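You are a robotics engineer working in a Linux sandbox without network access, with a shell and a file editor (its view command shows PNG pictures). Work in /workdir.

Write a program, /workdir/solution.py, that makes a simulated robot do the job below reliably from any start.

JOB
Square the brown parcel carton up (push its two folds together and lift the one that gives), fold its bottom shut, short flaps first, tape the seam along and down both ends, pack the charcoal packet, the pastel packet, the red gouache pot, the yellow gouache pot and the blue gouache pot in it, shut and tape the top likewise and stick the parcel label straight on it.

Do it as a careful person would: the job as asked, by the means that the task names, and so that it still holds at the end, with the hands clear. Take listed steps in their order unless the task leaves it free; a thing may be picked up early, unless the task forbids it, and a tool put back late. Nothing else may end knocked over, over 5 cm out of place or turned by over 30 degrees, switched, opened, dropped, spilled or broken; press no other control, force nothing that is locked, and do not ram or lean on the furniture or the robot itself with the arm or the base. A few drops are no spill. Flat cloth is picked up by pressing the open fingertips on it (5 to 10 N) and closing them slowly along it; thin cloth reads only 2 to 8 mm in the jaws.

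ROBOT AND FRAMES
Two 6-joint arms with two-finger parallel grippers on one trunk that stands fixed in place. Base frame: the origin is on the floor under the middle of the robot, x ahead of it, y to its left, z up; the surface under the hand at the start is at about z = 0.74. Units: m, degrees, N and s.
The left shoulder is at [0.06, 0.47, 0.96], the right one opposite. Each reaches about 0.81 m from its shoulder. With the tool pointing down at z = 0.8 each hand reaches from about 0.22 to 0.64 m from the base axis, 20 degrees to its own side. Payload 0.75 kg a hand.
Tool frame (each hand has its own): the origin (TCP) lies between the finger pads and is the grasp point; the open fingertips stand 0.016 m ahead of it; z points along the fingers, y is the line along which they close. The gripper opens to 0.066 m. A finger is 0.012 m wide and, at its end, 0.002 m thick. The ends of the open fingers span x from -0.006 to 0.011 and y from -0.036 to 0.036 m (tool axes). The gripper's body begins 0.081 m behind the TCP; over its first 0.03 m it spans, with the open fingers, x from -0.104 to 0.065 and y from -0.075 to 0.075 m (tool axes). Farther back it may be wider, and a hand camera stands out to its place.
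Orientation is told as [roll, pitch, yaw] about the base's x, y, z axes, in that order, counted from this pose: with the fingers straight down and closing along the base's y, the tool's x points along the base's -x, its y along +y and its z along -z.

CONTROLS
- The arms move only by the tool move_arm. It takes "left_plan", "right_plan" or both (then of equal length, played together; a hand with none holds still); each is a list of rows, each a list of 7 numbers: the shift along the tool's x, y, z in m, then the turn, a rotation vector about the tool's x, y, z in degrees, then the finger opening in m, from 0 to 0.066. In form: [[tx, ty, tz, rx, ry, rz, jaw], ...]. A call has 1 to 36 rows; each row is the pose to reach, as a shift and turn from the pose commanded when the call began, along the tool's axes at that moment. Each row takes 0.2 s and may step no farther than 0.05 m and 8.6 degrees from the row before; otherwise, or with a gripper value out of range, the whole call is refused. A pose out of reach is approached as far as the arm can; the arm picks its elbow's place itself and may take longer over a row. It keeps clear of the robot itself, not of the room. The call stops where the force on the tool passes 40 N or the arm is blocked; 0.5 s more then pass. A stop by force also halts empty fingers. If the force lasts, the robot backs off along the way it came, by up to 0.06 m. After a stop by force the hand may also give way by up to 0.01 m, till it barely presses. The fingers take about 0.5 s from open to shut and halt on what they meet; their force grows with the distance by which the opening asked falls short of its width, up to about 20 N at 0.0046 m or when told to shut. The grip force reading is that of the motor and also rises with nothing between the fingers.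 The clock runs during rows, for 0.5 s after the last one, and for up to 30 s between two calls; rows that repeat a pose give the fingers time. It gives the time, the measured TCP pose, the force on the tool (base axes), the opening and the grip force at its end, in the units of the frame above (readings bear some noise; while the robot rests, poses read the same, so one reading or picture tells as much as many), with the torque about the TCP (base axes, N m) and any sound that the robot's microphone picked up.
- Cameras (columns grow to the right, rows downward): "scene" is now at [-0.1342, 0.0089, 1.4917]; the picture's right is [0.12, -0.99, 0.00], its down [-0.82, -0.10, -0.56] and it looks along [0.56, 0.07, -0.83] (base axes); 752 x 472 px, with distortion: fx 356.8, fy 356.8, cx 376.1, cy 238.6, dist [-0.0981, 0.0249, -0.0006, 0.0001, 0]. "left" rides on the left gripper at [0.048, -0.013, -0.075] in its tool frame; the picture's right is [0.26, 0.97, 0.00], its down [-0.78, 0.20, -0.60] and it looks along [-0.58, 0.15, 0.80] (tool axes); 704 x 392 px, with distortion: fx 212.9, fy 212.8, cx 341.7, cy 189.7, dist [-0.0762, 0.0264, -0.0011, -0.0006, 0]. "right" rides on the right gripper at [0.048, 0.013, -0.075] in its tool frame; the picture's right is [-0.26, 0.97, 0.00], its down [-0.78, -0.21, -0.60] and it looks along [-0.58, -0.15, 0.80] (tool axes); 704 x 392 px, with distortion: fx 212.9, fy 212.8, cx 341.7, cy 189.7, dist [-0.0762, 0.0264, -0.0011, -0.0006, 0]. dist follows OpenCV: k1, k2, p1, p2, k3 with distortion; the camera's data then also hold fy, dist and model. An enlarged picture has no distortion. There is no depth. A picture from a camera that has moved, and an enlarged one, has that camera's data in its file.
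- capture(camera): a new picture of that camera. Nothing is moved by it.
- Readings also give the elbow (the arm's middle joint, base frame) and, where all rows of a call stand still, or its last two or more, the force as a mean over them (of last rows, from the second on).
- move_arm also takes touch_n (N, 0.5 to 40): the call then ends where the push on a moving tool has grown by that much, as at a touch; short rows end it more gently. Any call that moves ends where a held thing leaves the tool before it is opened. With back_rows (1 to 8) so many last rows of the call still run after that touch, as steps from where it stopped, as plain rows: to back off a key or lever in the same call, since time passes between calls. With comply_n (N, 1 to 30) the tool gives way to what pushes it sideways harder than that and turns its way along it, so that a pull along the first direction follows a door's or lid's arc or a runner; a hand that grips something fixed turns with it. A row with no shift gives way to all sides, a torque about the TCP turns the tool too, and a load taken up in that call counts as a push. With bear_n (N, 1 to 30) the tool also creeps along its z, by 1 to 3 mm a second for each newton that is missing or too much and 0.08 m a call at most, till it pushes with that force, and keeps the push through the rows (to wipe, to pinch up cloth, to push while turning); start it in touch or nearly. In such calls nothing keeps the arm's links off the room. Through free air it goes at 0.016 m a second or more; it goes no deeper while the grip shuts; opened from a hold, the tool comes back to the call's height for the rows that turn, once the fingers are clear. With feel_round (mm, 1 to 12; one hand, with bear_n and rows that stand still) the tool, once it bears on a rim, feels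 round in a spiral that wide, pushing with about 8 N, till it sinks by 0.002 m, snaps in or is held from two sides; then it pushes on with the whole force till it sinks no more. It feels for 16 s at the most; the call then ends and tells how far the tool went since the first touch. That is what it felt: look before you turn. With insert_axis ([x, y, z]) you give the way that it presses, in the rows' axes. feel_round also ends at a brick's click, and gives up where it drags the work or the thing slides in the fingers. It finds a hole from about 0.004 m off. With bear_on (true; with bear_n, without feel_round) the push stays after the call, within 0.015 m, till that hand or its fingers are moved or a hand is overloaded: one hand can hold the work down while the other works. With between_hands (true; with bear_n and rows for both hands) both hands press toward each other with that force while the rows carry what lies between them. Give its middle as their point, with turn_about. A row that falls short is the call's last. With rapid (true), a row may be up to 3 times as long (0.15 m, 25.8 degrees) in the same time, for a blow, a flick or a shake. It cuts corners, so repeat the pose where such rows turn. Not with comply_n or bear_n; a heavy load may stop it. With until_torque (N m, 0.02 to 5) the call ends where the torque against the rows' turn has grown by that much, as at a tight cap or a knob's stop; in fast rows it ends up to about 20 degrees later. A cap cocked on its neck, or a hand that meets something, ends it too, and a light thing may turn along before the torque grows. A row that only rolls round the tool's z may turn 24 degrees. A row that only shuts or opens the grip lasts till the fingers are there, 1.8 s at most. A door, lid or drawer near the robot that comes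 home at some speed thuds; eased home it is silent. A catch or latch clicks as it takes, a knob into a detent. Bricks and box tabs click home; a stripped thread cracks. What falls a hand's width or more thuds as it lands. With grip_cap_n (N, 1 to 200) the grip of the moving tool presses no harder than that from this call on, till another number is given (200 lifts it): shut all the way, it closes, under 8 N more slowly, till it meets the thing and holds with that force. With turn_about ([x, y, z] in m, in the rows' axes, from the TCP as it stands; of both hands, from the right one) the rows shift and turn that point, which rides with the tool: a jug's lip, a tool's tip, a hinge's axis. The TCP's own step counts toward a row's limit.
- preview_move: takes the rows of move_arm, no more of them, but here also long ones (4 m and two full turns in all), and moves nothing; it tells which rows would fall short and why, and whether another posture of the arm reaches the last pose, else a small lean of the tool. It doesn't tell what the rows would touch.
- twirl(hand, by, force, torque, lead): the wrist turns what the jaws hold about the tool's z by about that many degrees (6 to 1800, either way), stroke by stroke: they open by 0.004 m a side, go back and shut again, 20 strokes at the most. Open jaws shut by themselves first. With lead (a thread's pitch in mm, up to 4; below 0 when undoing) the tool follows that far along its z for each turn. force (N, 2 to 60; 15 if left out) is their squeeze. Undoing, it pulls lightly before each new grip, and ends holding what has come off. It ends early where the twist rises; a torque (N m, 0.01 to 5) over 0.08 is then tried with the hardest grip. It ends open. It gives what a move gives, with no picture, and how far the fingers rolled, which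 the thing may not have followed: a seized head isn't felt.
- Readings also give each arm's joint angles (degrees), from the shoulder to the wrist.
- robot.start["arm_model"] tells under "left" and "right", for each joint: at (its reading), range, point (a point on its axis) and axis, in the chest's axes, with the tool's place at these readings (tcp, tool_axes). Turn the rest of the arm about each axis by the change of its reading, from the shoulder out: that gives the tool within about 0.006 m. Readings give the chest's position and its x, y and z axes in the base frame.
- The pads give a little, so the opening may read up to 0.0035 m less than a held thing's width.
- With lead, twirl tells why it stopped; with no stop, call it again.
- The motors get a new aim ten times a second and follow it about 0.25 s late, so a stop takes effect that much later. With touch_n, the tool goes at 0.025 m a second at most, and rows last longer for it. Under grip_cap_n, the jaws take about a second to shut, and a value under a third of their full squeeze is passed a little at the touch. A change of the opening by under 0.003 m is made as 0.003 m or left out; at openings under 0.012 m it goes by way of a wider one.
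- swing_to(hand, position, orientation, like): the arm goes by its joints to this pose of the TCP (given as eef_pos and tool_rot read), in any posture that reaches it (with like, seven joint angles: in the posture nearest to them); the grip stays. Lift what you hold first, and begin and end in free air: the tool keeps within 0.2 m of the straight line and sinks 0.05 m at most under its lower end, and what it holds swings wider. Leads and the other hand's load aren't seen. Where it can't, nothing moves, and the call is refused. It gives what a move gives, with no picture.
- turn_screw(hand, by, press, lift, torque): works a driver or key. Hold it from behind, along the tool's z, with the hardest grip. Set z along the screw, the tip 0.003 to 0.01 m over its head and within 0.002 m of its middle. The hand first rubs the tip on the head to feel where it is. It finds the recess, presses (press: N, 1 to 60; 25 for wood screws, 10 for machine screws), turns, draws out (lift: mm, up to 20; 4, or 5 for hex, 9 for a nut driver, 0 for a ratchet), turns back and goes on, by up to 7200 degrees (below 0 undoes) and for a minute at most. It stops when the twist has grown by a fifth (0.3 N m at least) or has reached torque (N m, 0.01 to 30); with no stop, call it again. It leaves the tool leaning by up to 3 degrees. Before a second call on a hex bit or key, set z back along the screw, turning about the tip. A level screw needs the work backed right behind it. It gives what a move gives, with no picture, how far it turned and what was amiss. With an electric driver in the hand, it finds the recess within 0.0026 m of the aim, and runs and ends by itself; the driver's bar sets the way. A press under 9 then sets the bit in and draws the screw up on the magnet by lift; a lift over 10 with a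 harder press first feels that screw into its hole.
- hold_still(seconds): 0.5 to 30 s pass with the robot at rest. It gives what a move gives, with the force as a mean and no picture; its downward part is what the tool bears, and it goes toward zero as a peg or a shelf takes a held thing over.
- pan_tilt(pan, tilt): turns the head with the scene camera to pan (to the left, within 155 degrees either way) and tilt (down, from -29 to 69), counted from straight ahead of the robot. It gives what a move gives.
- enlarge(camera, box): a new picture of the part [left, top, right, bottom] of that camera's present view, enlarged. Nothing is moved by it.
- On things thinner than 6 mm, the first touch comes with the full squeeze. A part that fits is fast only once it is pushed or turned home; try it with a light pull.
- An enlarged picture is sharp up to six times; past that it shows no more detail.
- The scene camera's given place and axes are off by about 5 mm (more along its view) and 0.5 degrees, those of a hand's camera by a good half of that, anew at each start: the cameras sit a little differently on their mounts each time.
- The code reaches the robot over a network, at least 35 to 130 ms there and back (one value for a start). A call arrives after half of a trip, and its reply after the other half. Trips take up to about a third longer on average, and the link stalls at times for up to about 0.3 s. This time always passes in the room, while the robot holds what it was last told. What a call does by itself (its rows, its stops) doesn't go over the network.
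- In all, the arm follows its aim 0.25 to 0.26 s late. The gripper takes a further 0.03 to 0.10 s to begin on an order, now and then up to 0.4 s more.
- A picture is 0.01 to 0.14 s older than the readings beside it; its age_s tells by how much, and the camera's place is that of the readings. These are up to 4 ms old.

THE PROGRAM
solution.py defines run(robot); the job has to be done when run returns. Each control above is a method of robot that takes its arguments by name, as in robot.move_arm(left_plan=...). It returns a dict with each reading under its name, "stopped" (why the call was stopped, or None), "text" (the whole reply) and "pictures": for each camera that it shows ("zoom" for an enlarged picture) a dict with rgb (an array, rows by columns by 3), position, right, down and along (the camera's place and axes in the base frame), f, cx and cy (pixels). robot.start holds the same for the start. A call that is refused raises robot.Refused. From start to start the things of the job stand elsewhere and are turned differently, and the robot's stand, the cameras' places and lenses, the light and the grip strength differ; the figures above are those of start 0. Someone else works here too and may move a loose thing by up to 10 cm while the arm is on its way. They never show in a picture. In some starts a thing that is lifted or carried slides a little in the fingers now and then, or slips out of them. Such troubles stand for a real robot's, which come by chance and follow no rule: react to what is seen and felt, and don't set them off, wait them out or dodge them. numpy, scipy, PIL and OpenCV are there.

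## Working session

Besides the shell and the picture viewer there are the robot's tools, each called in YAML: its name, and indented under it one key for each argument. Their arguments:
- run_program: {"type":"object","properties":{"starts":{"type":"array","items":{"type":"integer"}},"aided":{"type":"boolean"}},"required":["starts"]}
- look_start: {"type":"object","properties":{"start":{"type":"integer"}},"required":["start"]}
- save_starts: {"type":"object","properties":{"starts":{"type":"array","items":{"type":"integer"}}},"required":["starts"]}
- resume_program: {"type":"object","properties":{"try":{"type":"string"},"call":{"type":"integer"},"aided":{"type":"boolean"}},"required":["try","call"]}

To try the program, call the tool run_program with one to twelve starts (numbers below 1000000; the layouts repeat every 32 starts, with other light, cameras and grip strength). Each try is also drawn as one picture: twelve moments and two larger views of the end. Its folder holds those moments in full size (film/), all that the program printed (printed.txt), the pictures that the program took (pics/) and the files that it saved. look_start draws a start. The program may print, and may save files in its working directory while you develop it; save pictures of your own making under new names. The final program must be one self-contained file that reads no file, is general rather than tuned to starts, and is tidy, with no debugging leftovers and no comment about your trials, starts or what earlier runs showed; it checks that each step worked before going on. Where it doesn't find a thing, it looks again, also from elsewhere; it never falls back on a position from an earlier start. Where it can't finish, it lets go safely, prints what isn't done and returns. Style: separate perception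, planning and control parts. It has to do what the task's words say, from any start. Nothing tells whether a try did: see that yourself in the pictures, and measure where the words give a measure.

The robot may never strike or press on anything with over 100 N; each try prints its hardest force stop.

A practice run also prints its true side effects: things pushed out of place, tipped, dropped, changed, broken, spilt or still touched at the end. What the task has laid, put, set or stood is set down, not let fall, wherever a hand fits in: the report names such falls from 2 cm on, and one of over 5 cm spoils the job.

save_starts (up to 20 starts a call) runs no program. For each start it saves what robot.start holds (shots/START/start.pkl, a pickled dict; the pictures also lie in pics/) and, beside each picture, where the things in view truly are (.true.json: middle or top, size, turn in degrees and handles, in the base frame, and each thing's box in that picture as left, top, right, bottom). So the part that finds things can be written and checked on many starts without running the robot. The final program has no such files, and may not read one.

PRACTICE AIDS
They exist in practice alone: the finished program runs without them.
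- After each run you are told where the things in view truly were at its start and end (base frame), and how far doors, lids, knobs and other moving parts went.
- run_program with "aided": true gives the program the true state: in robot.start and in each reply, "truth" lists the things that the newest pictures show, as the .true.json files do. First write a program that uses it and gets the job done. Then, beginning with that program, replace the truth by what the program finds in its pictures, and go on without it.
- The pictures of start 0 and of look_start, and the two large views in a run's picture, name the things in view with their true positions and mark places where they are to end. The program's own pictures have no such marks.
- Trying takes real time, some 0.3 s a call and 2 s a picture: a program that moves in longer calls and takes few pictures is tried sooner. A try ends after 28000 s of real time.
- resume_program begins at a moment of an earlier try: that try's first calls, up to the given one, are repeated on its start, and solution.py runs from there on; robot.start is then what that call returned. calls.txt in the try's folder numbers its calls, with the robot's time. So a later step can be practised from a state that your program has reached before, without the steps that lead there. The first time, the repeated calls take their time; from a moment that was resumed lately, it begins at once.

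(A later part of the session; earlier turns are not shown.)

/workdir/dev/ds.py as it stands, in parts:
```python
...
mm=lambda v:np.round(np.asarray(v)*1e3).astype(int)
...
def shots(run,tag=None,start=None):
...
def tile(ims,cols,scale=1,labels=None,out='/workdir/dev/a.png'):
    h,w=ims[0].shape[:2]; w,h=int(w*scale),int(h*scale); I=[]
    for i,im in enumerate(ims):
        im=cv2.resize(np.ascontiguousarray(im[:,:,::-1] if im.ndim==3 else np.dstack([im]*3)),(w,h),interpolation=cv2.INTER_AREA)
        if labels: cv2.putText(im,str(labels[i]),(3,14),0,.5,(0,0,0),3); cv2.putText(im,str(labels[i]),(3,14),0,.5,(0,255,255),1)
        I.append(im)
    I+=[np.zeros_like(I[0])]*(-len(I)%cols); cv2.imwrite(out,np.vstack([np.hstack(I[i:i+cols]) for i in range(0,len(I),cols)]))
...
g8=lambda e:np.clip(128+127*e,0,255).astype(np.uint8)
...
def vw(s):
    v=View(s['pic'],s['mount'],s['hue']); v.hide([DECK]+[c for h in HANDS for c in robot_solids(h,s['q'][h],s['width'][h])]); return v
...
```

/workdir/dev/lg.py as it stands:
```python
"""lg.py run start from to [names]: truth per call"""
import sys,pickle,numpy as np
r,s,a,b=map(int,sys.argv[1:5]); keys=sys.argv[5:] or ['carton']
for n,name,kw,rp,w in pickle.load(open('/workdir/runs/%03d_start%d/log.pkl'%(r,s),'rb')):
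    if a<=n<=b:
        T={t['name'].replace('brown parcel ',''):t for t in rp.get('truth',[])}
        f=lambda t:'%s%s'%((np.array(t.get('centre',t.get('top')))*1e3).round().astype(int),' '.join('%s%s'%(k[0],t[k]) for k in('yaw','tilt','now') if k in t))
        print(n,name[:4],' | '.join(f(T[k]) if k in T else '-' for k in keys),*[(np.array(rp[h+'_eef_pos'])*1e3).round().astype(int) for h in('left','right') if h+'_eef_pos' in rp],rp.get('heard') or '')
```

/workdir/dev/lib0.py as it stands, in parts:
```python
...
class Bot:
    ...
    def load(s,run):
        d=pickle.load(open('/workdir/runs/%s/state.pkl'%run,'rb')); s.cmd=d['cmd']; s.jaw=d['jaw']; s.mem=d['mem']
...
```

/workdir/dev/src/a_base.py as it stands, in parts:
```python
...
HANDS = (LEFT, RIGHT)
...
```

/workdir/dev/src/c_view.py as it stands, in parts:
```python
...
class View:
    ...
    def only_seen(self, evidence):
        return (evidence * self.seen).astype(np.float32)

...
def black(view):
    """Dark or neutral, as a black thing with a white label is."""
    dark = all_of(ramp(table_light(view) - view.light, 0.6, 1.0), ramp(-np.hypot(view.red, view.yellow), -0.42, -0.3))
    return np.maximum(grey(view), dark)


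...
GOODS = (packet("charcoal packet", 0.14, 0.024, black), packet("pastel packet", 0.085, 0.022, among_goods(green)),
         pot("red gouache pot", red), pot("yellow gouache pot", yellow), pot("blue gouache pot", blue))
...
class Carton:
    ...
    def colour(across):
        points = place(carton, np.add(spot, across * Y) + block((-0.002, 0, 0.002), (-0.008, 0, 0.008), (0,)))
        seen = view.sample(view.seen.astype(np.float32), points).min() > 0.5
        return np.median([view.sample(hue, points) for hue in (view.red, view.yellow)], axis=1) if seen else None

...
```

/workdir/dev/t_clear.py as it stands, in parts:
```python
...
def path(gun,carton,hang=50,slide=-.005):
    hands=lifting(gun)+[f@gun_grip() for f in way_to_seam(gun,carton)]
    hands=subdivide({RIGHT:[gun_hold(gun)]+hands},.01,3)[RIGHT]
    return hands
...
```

```bash
cd /workdir/dev; sed -n 1,235p src/c_view.py
```

```text
# ======================================================================================
# Perception: pictures and shapes in them
# ======================================================================================

def ramp(values, low, high):
    """-1 below the low value, 1 above the high one."""
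    return np.clip((values - low) / (high - low) * 2 - 1, -1, 1)


def all_of(*scores):
    return np.minimum.reduce(scores)


class View:
    """An undistorted picture. Its hues count from that of the table, which takes out the colour cast."""

    def __init__(self, picture, mount=np.eye(4), table_hue=(0.0, 0.0)):
        axes = np.column_stack([picture["right"], picture["down"], picture["along"]])
        self.told = pose(picture["position"], axes)
        self.camera = self.told @ mount
        self.focal, self.centre = picture["f"], np.array([picture["cx"], picture["cy"]])
        self.rgb = cv2.GaussianBlur(picture["rgb"].astype(np.float32), (0, 0), 0.8)
        logs = np.log(self.rgb + 4)
        self.light = logs.mean(axis=2)
        self.red = logs[..., 0] - logs[..., 1] - np.float32(table_hue[0])
        self.yellow = logs[..., 1] - logs[..., 2] - np.float32(table_hue[1])
        self.seen = np.ones(self.light.shape, bool)

    def hide(self, solids):
        """Sets aside what these dark solids may cover."""
        coloured = (np.maximum.reduce([brown(self), red(self), orange(self)]) > 0.5) | (
            (table_green(self) > 0.5) & (self.light > table_light(self) - 0.3))
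        self.seen &= (self.mask(solids) == 0) | coloured

    def only_seen(self, evidence):
        return (evidence * self.seen).astype(np.float32)

    def project(self, points):
        local = place(invert(self.camera), points)
        return self.centre + self.focal * local[..., :2] / local[..., 2:]

    def on_level(self, pixels, height):
        """Where the rays through pixels meet a level plane."""
        flat = (np.asarray(pixels, float) - self.centre) / self.focal
        rays = np.concatenate([flat, np.ones_like(flat[..., :1])], axis=-1) @ self.camera[:3, :3].T
        return self.camera[:3, 3] + rays * (height - self.camera[2, 3]) / rays[..., 2:]

    def scale(self, point):
        """Pixels per metre at a point."""
        return self.focal / place(invert(self.camera), point)[2]

    def mask(self, solids, margin=0):
        """The pixels covered by convex solids, each given by its corners, and so many more all round."""
        mask = np.zeros(self.light.shape, np.uint8)
        for corners in solids:
            pixels = np.clip(self.project(corners), -4000, 4000)
            cv2.fillConvexPoly(mask, cv2.convexHull(np.round(pixels * 16).astype(np.int32)), 1, cv2.LINE_8, 4)
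        return cv2.dilate(mask, np.ones((2 * margin + 1,) * 2, np.uint8)) if margin else mask

    def sample(self, image, points):
        pixels = self.project(points)
        return map_coordinates(image, [pixels[..., 1], pixels[..., 0]], order=1, cval=0.0)


def grey(view):
    return all_of(ramp(-view.yellow, 0.04, 0.12), ramp(-np.abs(view.red - 0.08), -0.26, -0.16),
                  ramp(view.yellow, -0.55, -0.42))


def table_green(view):
    return all_of(ramp(-view.red, -0.14, -0.04), ramp(view.red, -0.26, -0.16), ramp(view.yellow, -0.26, -0.16))


def brown(view):
    return all_of(ramp(view.red, 0.11, 0.21), ramp(view.yellow - view.red, -0.48, -0.36),
                  ramp(-view.yellow, -0.46, -0.36), ramp(view.yellow, -0.12, -0.02))


def card(view):
    """Brown, or greyer where the table's light falls on it. The orange of tape speaks neither for nor against it."""
    greyer = all_of(ramp(view.red - 0.3 * view.yellow, 0.05, 0.11), ramp(view.yellow - view.red, -0.48, -0.36),
                    ramp(-view.yellow, -0.46, -0.36), ramp(view.yellow, -0.1, -0.02))
    return np.maximum.reduce([brown(view), greyer, np.minimum(orange(view), 0)])


def red(view):
    return all_of(ramp(view.red - view.yellow, 0.36, 0.52), ramp(view.red, 0.3, 0.4))


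def orange(view):
    return all_of(ramp(view.red + view.yellow, 0.75, 0.95), ramp(view.yellow, 0.2, 0.3))


def yellow(view):
    return all_of(ramp(view.yellow, 0.2, 0.3), ramp(view.yellow - view.red, -0.06, 0.06))


def blue(view):
    return ramp(-view.yellow, 0.36, 0.5)


def green(view):
    return all_of(ramp(0.5 * np.maximum(view.yellow, 0) - view.red, 0.14, 0.26), ramp(-view.red, -0.06, 0.02))


def table_light(view):
    bare = (table_green(view) > 0) & view.seen
    return float(np.median(view.light[bare] if bare.sum() > 500 else view.light))


def black(view):
    """Dark or neutral, as a black thing with a white label is."""
    dark = all_of(ramp(table_light(view) - view.light, 0.6, 1.0), ramp(-np.hypot(view.red, view.yellow), -0.42, -0.3))
    return np.maximum(grey(view), dark)


def white(view):
    """Bright paper, with the print on it filled in."""
    light = cv2.morphologyEx(view.light, cv2.MORPH_CLOSE, np.ones((9, 9), np.uint8))
    return all_of(ramp(light - table_light(view), 0.05, 0.45), ramp(-cv2.medianBlur(view.yellow, 5), -0.02, 0.06))


def paper(view, sheet):
    """What has the colour that the picture shows amid a sheet with the given corners."""
    light = cv2.morphologyEx(view.light, cv2.MORPH_CLOSE, np.ones((9, 9), np.uint8))
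    middle = view.mask([(sheet + sheet.mean(axis=0)) / 2]) > 0
    channels = (cv2.medianBlur(view.red, 5), cv2.medianBlur(view.yellow, 5), 0.25 * light)
    return ramp(-np.linalg.norm([channel - np.median(channel[middle]) for channel in channels], axis=0), -0.16, -0.07)


def among_goods(colour):
    """Evidence for a coloured thing. Wood speaks against it, the table and other colours a little, print not at all."""
    def evidence(view):
        others = np.maximum.reduce([other(view) for other in (red, yellow, blue, green, table_green)])
        against = np.maximum(np.minimum(brown(view), -grey(view)), 0.4 * np.minimum(others, -grey(view)))
        own = colour(view)
        return np.where(own > 0, own, -np.maximum(against, 0))

    return evidence


def taken_in(view, evidence, solids):
    return cv2.sumElems(cv2.multiply(evidence, view.mask(solids), dtype=cv2.CV_32F))[0]


def refine(view, evidence, solids_at, start, steps):
    """The parameters for which a model's outline takes in the most evidence."""
    def cost(change):
        return -taken_in(view, evidence, solids_at(start + change * steps))

    start, steps = np.asarray(start, float), np.asarray(steps, float)
    change = np.zeros(len(start))
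    for size in (1.0, 0.4):
        simplex = change + size * np.vstack([np.zeros(len(start)), np.eye(len(start))])
        change = minimize(cost, change, method="Nelder-Mead",
                          options={"initial_simplex": simplex, "xatol": 0.03, "fatol": np.inf}).x
    return start + change * steps


def agreement(view, evidence, solids):
    """The share of a model that is in view, and the shares of that part which speak for and against it."""
    mask = view.mask(solids) > 0
    area = max(cv2.contourArea(cv2.convexHull(view.project(corners).astype(np.float32))) for corners in solids)
    shown = evidence[mask & view.seen]
    count = max(len(shown), 1)
    return count / max(mask.sum(), area, 1), (shown > 0.2).sum() / count, (shown < -0.2).sum() / count


def search(view, evidence, solids, height, centre, reach, yaws, cell=0.004):
    """The x, y and yaw at which the plan of the solids best matches the evidence on a level plane."""
    half = int(max(np.linalg.norm(corners[:, :2], axis=1).max() for corners in solids) / cell) + 4
    count = int(reach / cell)
    steps = np.arange(-count - half, count + half + 1) * cell
    grid = np.stack(np.broadcast_arrays(centre[0] + steps, centre[1] + steps[:, None], height), axis=-1)
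    plan = np.where(np.abs(grid[..., 1]) < TABLE_HALF_WIDTH, view.sample(evidence, grid), -0.5).astype(np.float32)
    found = []
    for yaw in yaws:
        inside = np.zeros((2 * half + 1,) * 2, np.float32)
        for corners in solids:
            cells = np.round((corners @ turn(Z, yaw).T)[:, :2] / cell + half).astype(np.int32)
            cv2.fillConvexPoly(inside, cv2.convexHull(cells), 1)
        ring = cv2.dilate(inside, np.ones((7, 7), np.uint8)) - inside
        scores = cv2.matchTemplate(plan, inside - 0.5 * ring, cv2.TM_CCORR)
        _, best, _, (column, row) = cv2.minMaxLoc(scores)
        found.append((best, centre[0] + (column - count) * cell, centre[1] + (row - count) * cell, yaw))
    return np.array(max(found)[1:])


@dataclass(frozen=True, eq=False)
class Thing:
    """Something that lies on a level surface: its convex solids, with the origin at its foot."""
    name: str
    solids: tuple
    colour: object
    foot: float
    yaws: range

    @property
    def size(self):
        return np.ptp(np.vstack(self.solids), axis=0)

    def at(self, frame):
        return [place(frame, corners) for corners in self.solids]


def packet(name, length, height, colour):
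    return Thing(name, (block((-length / 2, length / 2), (-0.0225, 0.0225), (0, height)),), colour, BOARD_Z,
                 range(-90, 90, 6))


def pot(name, colour):
    return Thing(name, (drum(0, 0, 0.021, (0, 0.036)), drum(0, 0, 0.019, (0.036, 0.052))), among_goods(colour), BOARD_Z,
                 range(1))


def wedge(half_length, half_width):
    """A part of the flat carton, which stands a little off the table toward its right fold."""
    across = (-half_width, half_width)
    return np.vstack([block((-half_length,), across, (0.0, 0.008)), block((half_length,), across, (0.006, 0.014)),
                      block((WIDTH - FLAT_HALF,), across, (0.0, 0.014))])


GOODS = (packet("charcoal packet", 0.14, 0.024, black), packet("pastel packet", 0.085, 0.022, among_goods(green)),
         pot("red gouache pot", red), pot("yellow gouache pot", yellow), pot("blue gouache pot", blue))
FLAT_CARTON = Thing("carton", (wedge(FLAT_HALF + 0.002, WALL / 2), wedge(FLAT_HALF - 0.003, WALL / 2 + FLAP)),
                    brown, TABLE_Z, range(-180, 0, 4))
GUN = Thing("tape gun", (block((-0.153, -0.033), (-0.0255, -0.0055), (0.014, 0.044)), drum(0.036, 0.0085, 0.037, (0.054,))),
            red, TABLE_Z, range(-180, 180, 5))
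LABEL = Thing("label", (block((-LABEL_LENGTH / 2, LABEL_LENGTH / 2), (-LABEL_WIDTH / 2, LABEL_WIDTH / 2), (0,)),),
              white, TABLE_Z + LABEL_Z, range(-90, 90, 5))


GUN_COLOURED = (GUN.solids[0], drum(*GUN_ROLL[:2], ROLL_RADIUS, (0.006, 0.054)),
```

```bash
cd /workdir/dev; grep -n -A24 '^def locate' src/c_view.py; cat > t_g.py <<'E'
from ds import *
S=shots(69,'spot',40); s=[x for x in S if 325<x['n']<345]; print([(x['n']) for x in s])
S2=shots(69,'spot',39); s2=[x for x in S2 if 360<x['n']<396]; print([(x['n']) for x in s2])
ims=[];lab=[]
x=s[4]; v=vw(x); ims+=[x['pic']['rgb'],g8(v.only_seen(black(v)))]; lab+=[x['n'],'black']
x=[x for x in s2 if x['n']>379][1]; v=vw(x); ims+=[x['pic']['rgb'],g8(v.only_seen(GOODS[3].colour(v)))]; lab+=[x['n'],'yellow']
tile(ims,2,0.8,lab)
E
python3 t_g.py; cd ..; sed -n '/== s11/,/TROUBLE 395/p' runs/069_start39/out.txt | cut -c1-200; python3 dev/lg.py 069 39 366 380 'yellow gouache pot' 'blue gouache pot' | cut -c1-200
```

```text
262:def locate(view, thing, near, reach):
263-    """The frame of a thing near a place, or None if the picture does not show it."""
264-    evidence = view.only_seen(thing.colour(view))
265-    top = thing.foot + np.vstack(thing.solids)[:, 2].max()
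266-    found = search(view, evidence, thing.solids, top - 0.3 * thing.size[2], near, reach, thing.yaws)
267-    for foot in (thing.foot, TABLE_Z):
268-        found = refine(view, evidence, lambda guess: thing.at(level(*guess[:2], foot, guess[2])),
269-                       found, [0.006, 0.006, 4.0 * (len(thing.yaws) > 1)])
270-        frame = level(*found[:2], foot, found[2])
271-        if foot != BOARD_Z or rim_share(view, table_green(view), thing.at(frame)) < 0.8:
272-            break
273-    shown, for_it, against_it = agreement(view, evidence, thing.at(frame))
274-    stands_out = rim_share(view, evidence, thing.at(frame)) < 0.55
275-    return frame if stands_out and shown > 0.45 and for_it > 0.42 and against_it < 0.25 else None
276-
277-
278-def fit_carton(view, evidence, model, start, bends):
279-    """The model that best fits a carton that may have been moved; its parameters are x, y, yaw and some angles."""
280-    changes = block(np.linspace(-0.09, 0.09, 7), np.linspace(-0.09, 0.09, 7), (-15, 0, 15))
281-    found = max(start + np.pad(changes, ((0, 0), (0, len(bends)))),
282-                key=lambda guess: taken_in(view, evidence, model(guess).solids()))
283-    for steps in ([0.02, 0.02, 8, *np.multiply(bends, 0.3)], [0.006, 0.006, 2, *bends]):
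284-        found = refine(view, evidence, lambda guess: model(guess).solids(), found, steps)
285-    return model(found)
286-
[326, 327, 328, 329, 330, 331, 334, 339, 343, 344]
[371, 372, 375, 383, 384, 385, 388, 393]
== s11 @368 t=835.9
   seen Carton [358  54] -99 [-28. -28.] 1.0 0.89 0.07 | true in [361  51 748] y-98.0
yellow gouache pot found [560 397 748] y0 true yellow gouache pot [537 425 777] y104.0 t11
[378] grip l p[559 397 787] e[-1 -1 -3] w0
  !! TROUBLE 378 the yellow gouache pot is not in the jaws
   seen Carton [358  54] -99 [-28. -28.] 1.0 0.89 0.07 | true in [361  51 748] y-98.0
  !! TROUBLE 395 the yellow gouache pot is not to be seen
366 move [563 397 774]y104.0 t0 | [480 423 774]y104.0 t0 [408  35 787] [ 381 -439 1083] 
367 move [563 397 774]y104.0 t0 | [480 423 774]y104.0 t0 [407  36 783] [ 381 -439 1083] 
368 move [563 397 774]y104.0 t0 | [480 423 774]y104.0 t0 [369 105 988] [ 381 -439 1083] 
369 move [563 397 774]y104.0 t0 | [480 423 774]y104.0 t0 [ 406  527 1102] [ 381 -439 1083] 
370 enla [563 397 774]y104.0 t0 | [480 423 774]y104.0 t0 
371 enla [563 397 774]y104.0 t0 | [480 423 774]y104.0 t0 
372 enla [563 397 774]y104.0 t0 | [480 423 774]y104.0 t0 
373 move [563 397 774]y104.0 t0 | [480 423 774]y104.0 t0 [ 404  529 1101] [ 381 -439 1083] 
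374 move [563 397 774]y104.0 t0 | [480 423 774]y104.0 t0 [544 398 984] [ 381 -439 1083] 
375 enla [563 397 774]y104.0 t0 | [480 423 774]y104.0 t0 
376 move [532 425 774]y104.0 t0 | [480 423 774]y104.0 t0 [565 395 839] [ 381 -439 1083] 
377 move [537 425 777]y104.0 t11 | [480 423 774]y104.0 t0 [574 396 811] [ 381 -439 1083] 
378 move [492 363 769]y-127.0 t90 | [475 423 774]y101.0 t0 [564 395 786] [ 381 -439 1083] 
379 move [492 363 769]y-127.0 t90 | [475 423 774]y101.0 t0 [564 395 785] [ 381 -439 1083] 
380 move [492 363 769]y-127.0 t90 | [475 423 774]y101.0 t0 [573 395 905] [ 381 -439 1083] 
```

View /workdir/dev/a.png

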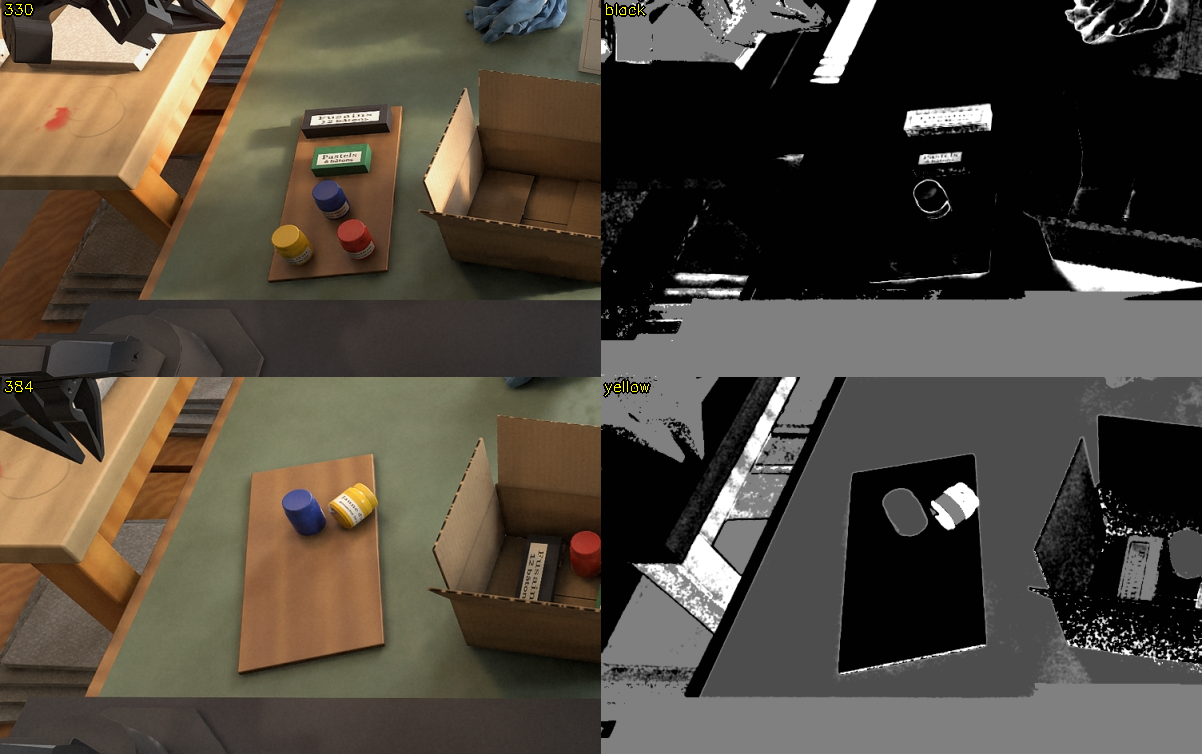

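```bash
cd /workdir/dev; cat > t_moved.py <<'E'
from ds import *
for d in sorted(glob.glob('/workdir/runs/0[5-9]?_start*')):
    if not os.path.exists(d+'/log.pkl'): continue
    last={}; hands=None
    for n,name,kw,rp,w in pickle.load(open(d+'/log.pkl','rb')):
        now=[np.array(rp[h+'_eef_pos']) for h in HANDS] if 'left_eef_pos' in rp else hands
        for t in rp.get('truth',[]):
            k=t['name']
            if 'carton' in k and k!='brown parcel carton' or 'goal' in k: continue
            c=np.array(t.get('centre',t.get('top')))
            if k in last and hands is not None:
                c0,t0,n0=last[k]
                if n-n0<=1 and np.linalg.norm(c-c0)>.02 and abs(c[2]-c0[2])<.0015 and t.get('yaw')==t0.get('yaw') and t.get('tilt')==t0.get('tilt'):
                    d0=min(np.linalg.norm(h-c0) for h in hands); d1=min(np.linalg.norm(h-c0) for h in now)
                    if d0>.07 and c[2]<.88 and not(k=='brown parcel carton' and d0<.2 and d1<.26 and name=='move_arm' and 'left_plan' in kw and 'right_plan' in kw) and not (('pot' in k or 'packet' in k) and abs(c[1])<.2): print(d[14:],n,k,mm(c-c0)[:2],'hand',mm(d0),'->',mm(d1),round(rp.get('t',0)))
            last[k]=c,t,n
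        hands=now
E
python3 t_moved.py | cut -c1-120 | tail -50; cd ..; sed -n '/== s15/,$p' runs/069_start46/out.txt | cut -c1-220
```

```text
055_start5 241 brown parcel carton [  0 -34] hand 149 -> 175 553
056_start5 251 brown parcel carton [  4 -32] hand 144 -> 178 560
059_start7 331 brown parcel carton [-18 -15] hand 97 -> 120 668
068_start42 347 pastel packet [ 55 -14] hand 211 -> 66 754
068_start42 348 pastel packet [22 -6] hand 86 -> 58 755
068_start44 343 pastel packet [-23   4] hand 208 -> 62 753
069_start39 376 yellow gouache pot [-31  28] hand 211 -> 65 849
069_start46 434 blue gouache pot [-33   1] hand 90 -> 62 948
== s15 @633 t=1343.6
   seen Carton [348  23] -105 [90. 90.] 1.0 0.8 0.02 | true in [349  22 748] y-104.0
  !! TROUBLE 641 something is in the way of the hands
   seen Carton [348  23] -105 [90. 90.] 1.0 0.8 0.02 | true in [349  22 748] y-104.0
   label [-53 -13] [5.4] 1.0 0.82 0.23
== s16 @647 t=1362.3
   seen Carton [348  23] -105 [90. 90.] 1.0 0.8 0.02 | true in [349  22 748] y-104.0
   label [ -3 -10] [8.6] 1.0 0.82 0.28
[656] dab l p[395 -41 864] e[1 0 5] w22
[664] dab l p[393 -41 864] e[-1  0  5] w56
   seen Carton [348  23] -105 [90. 90.] 1.0 0.8 0.02 | true in [350  22 748] y-104.0
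   label [ -2 -10] [8.4] 1.0 0.82 0.28
  !! TROUBLE 668 the label is not straight
   seen Carton [348  23] -105 [90. 90.] 1.0 0.8 0.02 | true in [350  22 748] y-104.0
   label [-52 -11] [8.] 1.0 0.82 0.24
[677] dab l p[382 -89 864] e[1 0 5] w22
[685] dab l p[382 -89 864] e[ 1 -1  5] w56
   seen Carton [348  23] -105 [90. 90.] 1.0 0.8 0.02 | true in [350  21 748] y-104.0
   label [-12 -10] [8.5] 1.0 0.82 0.28
  !! TROUBLE 689 the label is not straight
   seen Carton [348  23] -105 [90. 90.] 1.0 0.8 0.02 | true in [350  21 748] y-104.0
   label [-11 -11] [8.3] 1.0 0.82 0.28
[698] dab l p[393 -49 864] e[ 1 -1  5] w23
[706] dab l p[393 -49 864] e[1 0 5] w56
   seen Carton [350  22] -105 [90. 90.] 1.0 0.8 0.02 | true in [350  21 748] y-104.0
   label [ -2 -13] [3.8] 1.0 0.82 0.28
[ 381 -469  815] y-97.0 t0 z[814 816] in [350  21 748] y-104.0
== s17 @710 t=1489.4
```

```bash
cd /workdir; sed -n '/== s13/,/TROUBLE 756/p' runs/069_start74/out.txt | cut -c1-170 | grep -v '^   gun [0-9]' | head -120
```

```text
== s13 @436 t=962.9
   seen Carton [362  48] -98 [-28. -25.] 1.0 0.86 0.1 | true in [359  41 748] y-98.0
   seen Carton [363  48] -98 [-28. -25.] 1.0 0.84 0.1 | true [360  44 792] y-98
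[444] short1 l p[372 133 827] e[ 0 -4  5] w39 | r p[350 -37 828] e[4 3 6] w40
[445] short l p[373 137 821] e[ -1 -13   9] w39 | r p[345 -43 820] e[1 9 9] w40
   gun at [ 352 -290  740] y12 rest [ 345 -293  740] y12 red tape gun [ 347 -294  769] y11.0 t0
   seen Carton [363  48] -98 [-28. -24.] 1.0 0.91 0.07 | true in [359  41 748] y-98.0
   seen Carton [363  49] -98 [-28. -23.] 0.91 0.9 0.08 | true [360  45 792] y-98
461 carry 0 gap -9 give 8 hold z -6 rest 21 wallz 792 F 17 -23
462 carry 4 gap -9 give 9 hold z -6 rest 21 wallz 792 F 10 -15
   seen Carton [377 -50] -32 [-26. -25.] 1.0 0.87 0.09 | true in [376 -56 748] y-32.0
   seen Carton [377 -50] -32 [-26. -25.] 1.0 0.87 0.09 | true in [376 -56 748] y-32.0
[474] long l p[379   4 863] e[ 4 -1 14] w52 | r p[382 -90 862] e[ 0  5 12] w41
   T bb=90 bt=90 fb=90 ft=90 lt=90 rt=90
   seen Carton [385 -45] -33 [90. 90.] 0.84 0.95 0.02 | true in [381 -49 748] y-33.0
[478] astride l p[343  -9 864] e[ 9  0 16] w53 | r p[ 462 -392 1167] e[-1  1 -2] w41
   T bt=90 fb=90 ft=89 lb=89 lt=90 rt=90
[485] lifted r p[ 395 -298  947] e[ 2 -1  1] w22 q[  27    7  103    0   70 -165]
   seen Carton [382 -43] -32 [90. 90.] 0.82 0.94 0.03 | true in [381 -49 748] y-33.0
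510 93 15 129 > 100 -24 11 126 e 1 8 b 381 -49 -33 depth 46 rips 1 shift [0 0 0]
526 8 3 97 > 4 -4 10 99 e 0 12 b 381 -49 -33 depth 9 rips 4 shift [0 0 0]
541 -122 2 85 > -129 -4 4 88 e -3 7 b 381 -51 -33 depth 12 rips 3 shift [0 0 0]
560 -105 -31 41 > -142 -16 -53 53 e -9 -1 b 381 -52 -33 depth 32 rips 4 shift [0 0 0]
0.36 0.35 0.36 0.40 0.41 0.35 0.32 0.33 0.01    tape 1 ########.
0.36 0.39 0.50 0.51 0.49 0.56 0.61 0.58 0.57    tape 2 #########
0.43 0.41 0.40    tape 3 ###
   seen Carton [382 -46] -32 [90. 90.] 0.98 0.74 0.03 | true in [381 -52 748] y-33.0
586 91 15 129 > 101 -24 10 126 e -3 9 b 381 -52 -33 depth 48 rips 1 shift [0 0 0]
603 8 2 97 > 13 24 13 99 e 0 11 b 381 -52 -33 depth 10 rips 0 shift [8 0 0]
0.37 0.34 0.38 0.41 0.41 0.36 0.33 0.34 0.01    tape 1 ########.
0.37 0.39 0.50 0.49 0.49 0.56 0.60 0.58 0.58    tape 2 #########
0.42 0.42 0.39    tape 3 ###
   seen Carton [382 -46] -32 [90. 90.] 0.98 0.75 0.03 | true in [381 -52 748] y-33.0
625 8 -11 97 > -4 -5 10 104 e -2 12 b 381 -52 -33 depth 23 rips 7 shift [ 8 12  0]
0.35 0.35 0.36 0.41 0.37 0.34 0.32 0.33 0.01    tape 1 ########.
0.37 0.38 0.50 0.49 0.49 0.56 0.61 0.59 0.58    tape 2 #########
0.42 0.42 0.38    tape 3 ###
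[636] flat r p[ 298 -318  757] e[ 1  1 -2] w20
red tape gun [ 351 -293  769] y11.0 t0
   seen Carton [376 -40] -32 [90. 90.] 1.0 0.75 0.03 | true in [376 -45 748] y-32.0
0.40 0.42 0.41 0.45 0.50 0.49 0.47 0.46 0.01    tape 1 ########.
0.42 0.42 0.42 0.43 0.49 0.53 0.54 0.54 0.56    tape 2 #########
0.46 0.45 0.41    tape 3 ###
0.10 0.08 0.65    tape 0 ###
  !! TROUBLE 650 the tape has not taken all along
   seen Carton [375 -39] -32 [90. 90.] 1.0 0.75 0.03 | true in [376 -45 748] y-32.0
   gun at [ 356 -289  740] y13 rest [ 345 -293  740] y12 red tape gun [ 351 -293  769] y11.0 t0
   seen Carton [376 -39] -32 [90. 90.] 1.0 0.75 0.03 | true in [376 -45 748] y-32.0
   seen Carton [376 -40] -32 [90. 90.] 0.99 0.75 0.03 | true in [376 -45 748] y-32.0
[659] long l p[375  14 864] e[ 2 -2 14] w50 | r p[383 -80 862] e[ 3  4 13] w40
   T bb=90 bt=90 fb=90 ft=90 lt=90 rt=90
   seen Carton [379 -41] -33 [90. 90.] 0.83 0.76 0.02 | true in [376 -45 748] y-32.0
[663] astride l p[340  -4 863] e[11  2 15] w50 | r p[ 463 -394 1164] e[-2  2 -4] w40
   T bt=90 fb=90 ft=90 lb=89 lt=90 rt=90
[670] lifted r p[ 399 -295  946] e[ 1  0 -1] w22 q[  27    8  102    0   70 -165]
   seen Carton [367 -49] -33 [90. 90.] 0.86 0.76 0.03 | true in [366 -55 748] y-33.0
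688 8 -2 97 > 5 -7 11 102 e 0 12 b 366 -55 -33 depth 14 rips 4 shift [8 0 0]
0.39 0.37 0.35 0.36 0.40 0.39 0.33 0.33 0.01    tape 1 ########.
0.39 0.40 9.00 9.00 9.00 9.00 9.00 9.00 0.65    tape 2 ##??????#
0.47 0.44 0.41    tape 3 ###
   seen Carton [366 -49] -33 [90. 90.] 0.86 0.76 0.03 | true in [366 -56 748] y-33.0
709 8 -8 97 > -1 -2 10 103 e 0 12 b 366 -56 -33 depth 20 rips 6 shift [8 0 0]
0.37 0.37 0.35 0.35 0.39 0.38 0.33 0.33 0.02    tape 1 ########.
0.38 0.41 9.00 9.00 9.00 9.00 9.00 0.59 0.66    tape 2 ##?????##
0.45 0.42 0.41    tape 3 ###
   seen Carton [366 -49] -33 [90. 90.] 0.86 0.76 0.03 | true in [366 -56 748] y-33.0
731 8 -13 97 > -3 -9 10 104 e -2 14 b 366 -56 -33 depth 25 rips 7 shift [8 0 0]
0.38 0.37 0.36 0.36 0.39 0.38 0.34 0.34 0.01    tape 1 ########.
0.38 0.42 9.00 9.00 9.00 9.00 9.00 0.59 0.65    tape 2 ##?????##
0.43 0.42 0.42    tape 3 ###
[742] flat r p[ 302 -317  757] e[ 5  2 -2] w20
red tape gun [ 346 -294  769] y11.0 t0
  [748] heard thud
   seen Carton [370  -8] -34 [90. 90.] 1.0 0.75 0.03 | true in [369 -14 748] y-34.0
0.46 0.44 0.43 0.43 0.46 0.51 0.50 0.49 0.01    tape 1 ########.
0.50 0.52 0.53 0.53 0.54 0.53 0.53 0.53 0.51    tape 2 #########
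0.47 0.42 0.40    tape 3 ###
0.06 0.05 0.64    tape 0 #.#
  !! TROUBLE 756 the tape has not taken all along
```

```bash
cd /workdir; grep -n -A22 '^def taped' dev/src/c_view.py; sed -n '/def held_label/,$p' dev/src/c_view.py; python3 - <<'E'
import pickle
for n,name,kw,rp,w in pickle.load(open('/workdir/runs/069_start46/log.pkl','rb')):
    if 636<=n<=642: print(n,name,[ (k,str(v)[:230]) for k,v in rp.items() if 'reach' in k or k=='stopped' and v],rp.get('right_joint angles'),rp.get('right_eef_pos'))
E
python3 dev/lg.py 069 74 741 750 'carton inside' 'red gouache pot' | cut -c1-170; echo; python3 dev/lg.py 069 74 856 866 'carton inside' 'red gouache pot' | cut -c1-170
```

```text
353:def taped(view, carton, spot):
354-    """Whether a spot on the seam's line differs in colour from the card beside it; None if it is not in view."""
355-    def colour(across):
356-        points = place(carton, np.add(spot, across * Y) + block((-0.002, 0, 0.002), (-0.008, 0, 0.008), (0,)))
357-        seen = view.sample(view.seen.astype(np.float32), points).min() > 0.5
358-        return np.median([view.sample(hue, points) for hue in (view.red, view.yellow)], axis=1) if seen else None
359-
360-    on, *beside = map(colour, (0.0, -0.044, 0.044))
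361-    contrasts = [np.linalg.norm(on - bare) for bare in beside if bare is not None and on is not None]
362-    print('%.2f' % min(contrasts, default=9), end=' ')
363-    return bool(min(contrasts) > 0.05) if contrasts else None
364-
365-
366-class Room:
367-    """How far places on the table are from anything that is not bare table."""
368-    CELL, CORNER = 0.004, np.array([0.15, -0.6])
369-
370-    def __init__(self, view, leaving):
371-        rows, columns = np.indices((160, 300))
372-        grid = np.dstack([self.CORNER + self.CELL * np.dstack([rows, columns]), np.full(rows.shape, TABLE_Z)])
373-        gone = view.mask(leaving, 6) > 0
374-        taken = view.sample(((table_green(view) < 0) & view.seen & ~gone).astype(float), grid) > 0.5
375-        taken = cv2.morphologyEx(taken.astype(np.uint8), cv2.MORPH_OPEN, np.ones((3, 3), np.uint8))
    def held_label(self):
        """The right hand's pose on the label that it holds, or None if it is not seen there."""
        found = self.sheet(lambda guess: hanging_label(self.arms.measured(RIGHT), *guess))
        return None if found is None else label_grip(*found[1:])

    def stuck_label(self, spot):
        """The frame of the label that lies about on a spot, or None if it is not seen there."""
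        found = self.sheet(lambda guess: LABEL.at(spot @ level(*guess[:2], 0.0, guess[2]))[0])
        return None if found is None else spot @ level(*found[:2], 0.0, found[2])
636 enlarge [] None None
637 move_arm [] [-43.6, -3.5, 0.0, 155.1, 72.6, 62.4, -19.9] [0.3078, -0.4726, 0.8923]
638 enlarge [] None None
639 move_arm [('right hand out of reach, approached as far as the arm can', "row 8 (row 8: the arm would meet the robot's body; short by 0.013 m and 0.0 degrees)")] [-46.3, 16.6, 0.0, 157.6, 82.3, 58.4, -45.5] [0.2932, -0.47, 0.8254]
640 move_arm [('right hand out of reach, approached as far as the arm can', "row 2 (row 2: the arm would meet the robot's body; short by 0.011 m and 0.0 degrees)")] [-46.3, 16.6, 0.0, 157.6, 82.3, 58.4, -45.5] [0.2931, -0.47, 0.8253]
641 move_arm [('right hand out of reach, approached as far as the arm can', "row 2 (row 2: the arm would meet the robot's body; short by 0.01 m and 0.0 degrees)")] [-46.3, 16.6, 0.0, 157.6, 82.3, 58.4, -45.5] [0.293, -0.47, 0.8253]
642 move_arm [] [-46.5, 16.8, 0.0, 157.6, 82.0, 58.4, -45.8] [0.2923, -0.47, 0.825]
741 move [366 -56 748]y-33.0 | [394  -8 769]y-31.0 t0 [344  -2 864] [ 337 -315  862] 
742 move [366 -56 748]y-33.0 | [394  -8 769]y-31.0 t0 [344  -2 864] [ 298 -322  757] 
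743 move [366 -56 748]y-33.0 | [394  -8 769]y-31.0 t0 [344  -3 864] [ 298 -318  756] 
744 move [366 -56 748]y-33.0 | [394  -8 769]y-31.0 t0 [344  -3 864] [ 294 -324  876] 
745 move [366 -56 748]y-33.0 | [394  -8 769]y-31.0 t0 [344  -3 864] [ 423 -473 1098] 
746 move [359 -62 748]y-33.0 | [389 -12 769]y-31.0 t0 [343  -4 864] [ 424 -475 1100] 
747 move [326 -35 825]y-38.0 | [360   8 848]y-36.0 t3 [314  20 945] [ 424 -475 1101] 
748 move [369 -14 748]y-34.0 | [449  10 767]y-124.0 t90 [ 472  494 1158] [ 424 -475 1103] thud
749 enla [369 -14 748]y-34.0 | [449  10 767]y-124.0 t90 
750 enla [369 -14 748]y-34.0 | [449  10 767]y-124.0 t90 

856 enla [303 -29 796]y-45.0 | [411 -54 775]y-167.0 t115 
857 enla [303 -29 796]y-45.0 | [411 -54 775]y-167.0 t115 
858 move [303 -29 796]y-45.0 | [411 -54 775]y-166.0 t115 [ 471  496 1159] [ 392 -467 1079] 
859 move [303 -29 796]y-45.0 | [411 -54 775]y-166.0 t115 [300 121 902] [ 392 -467 1079] 
860 move [303 -29 796]y-45.0 | [411 -54 775]y-166.0 t115 [300 120 901] [ 368 -193  896] 
861 enla [303 -29 796]y-45.0 | [411 -54 775]y-166.0 t115 
862 move [305 -36 796]y-42.0 | [416 -52 775]y-156.0 t114 [256  88 826] [ 417 -158  824] 
863 move [307 -38 795]y-42.0 | [419 -55 775]y-155.0 t114 [262  82 823] [ 420 -160  824] 
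864 move [307 -41 795]y-42.0 | [419 -56 775]y-155.0 t114 [262  78 825] [ 422 -161  824] 
865 move [325 -57 797]y-31.0 | [437 -49 776]y-143.0 t114 [257  52 826] [ 462 -151  828] 
866 move [344 -72 800]y-20.0 | [452 -43 777]y-131.0 t114 [256  22 828] [ 498 -136  831] 
```

```bash
cd /workdir/dev; cat > t_g.py <<'E'
from ds import *
S=shots(69,None,74); print([(x['tag'],x['n']) for x in S if 560<x['n']<655 or x['n']>1030])
pick=lambda t,a:[x for x in S if x['tag'].startswith(t) and x['n']>=a][0]
L=[pick('inspect',640),pick('hand',640),pick('inspect',1000),pick('hand',1000)]
ims=[]
for x in L:
    im=x['pic']['rgb'].copy(); ims.append(cv2.resize(im,(752,472)))
tile(ims,2,0.9,[x['n'] for x in L])
E
python3 t_g.py
```

```text
[('tape', 563), ('held_gun', 564), ('carton', 565), ('held_gun', 567), ('held_gun', 590), ('tape', 606), ('held_gun', 607), ('carton', 608), ('held_gun', 610), ('tape', 628), ('held_gun', 629), ('held_gun', 631), ('carton', 643), ('inspect_tape', 644), ('hand', 648), ('carton', 651), ('spot', 652), ('carton', 653), ('hand', 1034), ('carton', 1037), ('carton', 1041), ('carton', 1050), ('spot', 1051), ('spot', 1054), ('spot', 1061), ('carton', 1062), ('spot', 1064), ('spot', 1066), ('Lpeeled', 1071), ('carton', 1072), ('Lhover', 1075), ('sheet', 1076), ('Lhover', 1078), ('sheet', 1079), ('Llaid', 1081), ('Loff', 1087), ('carton', 1091), ('sheet', 1092), ('carton', 1110), ('sheet', 1111)]
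```

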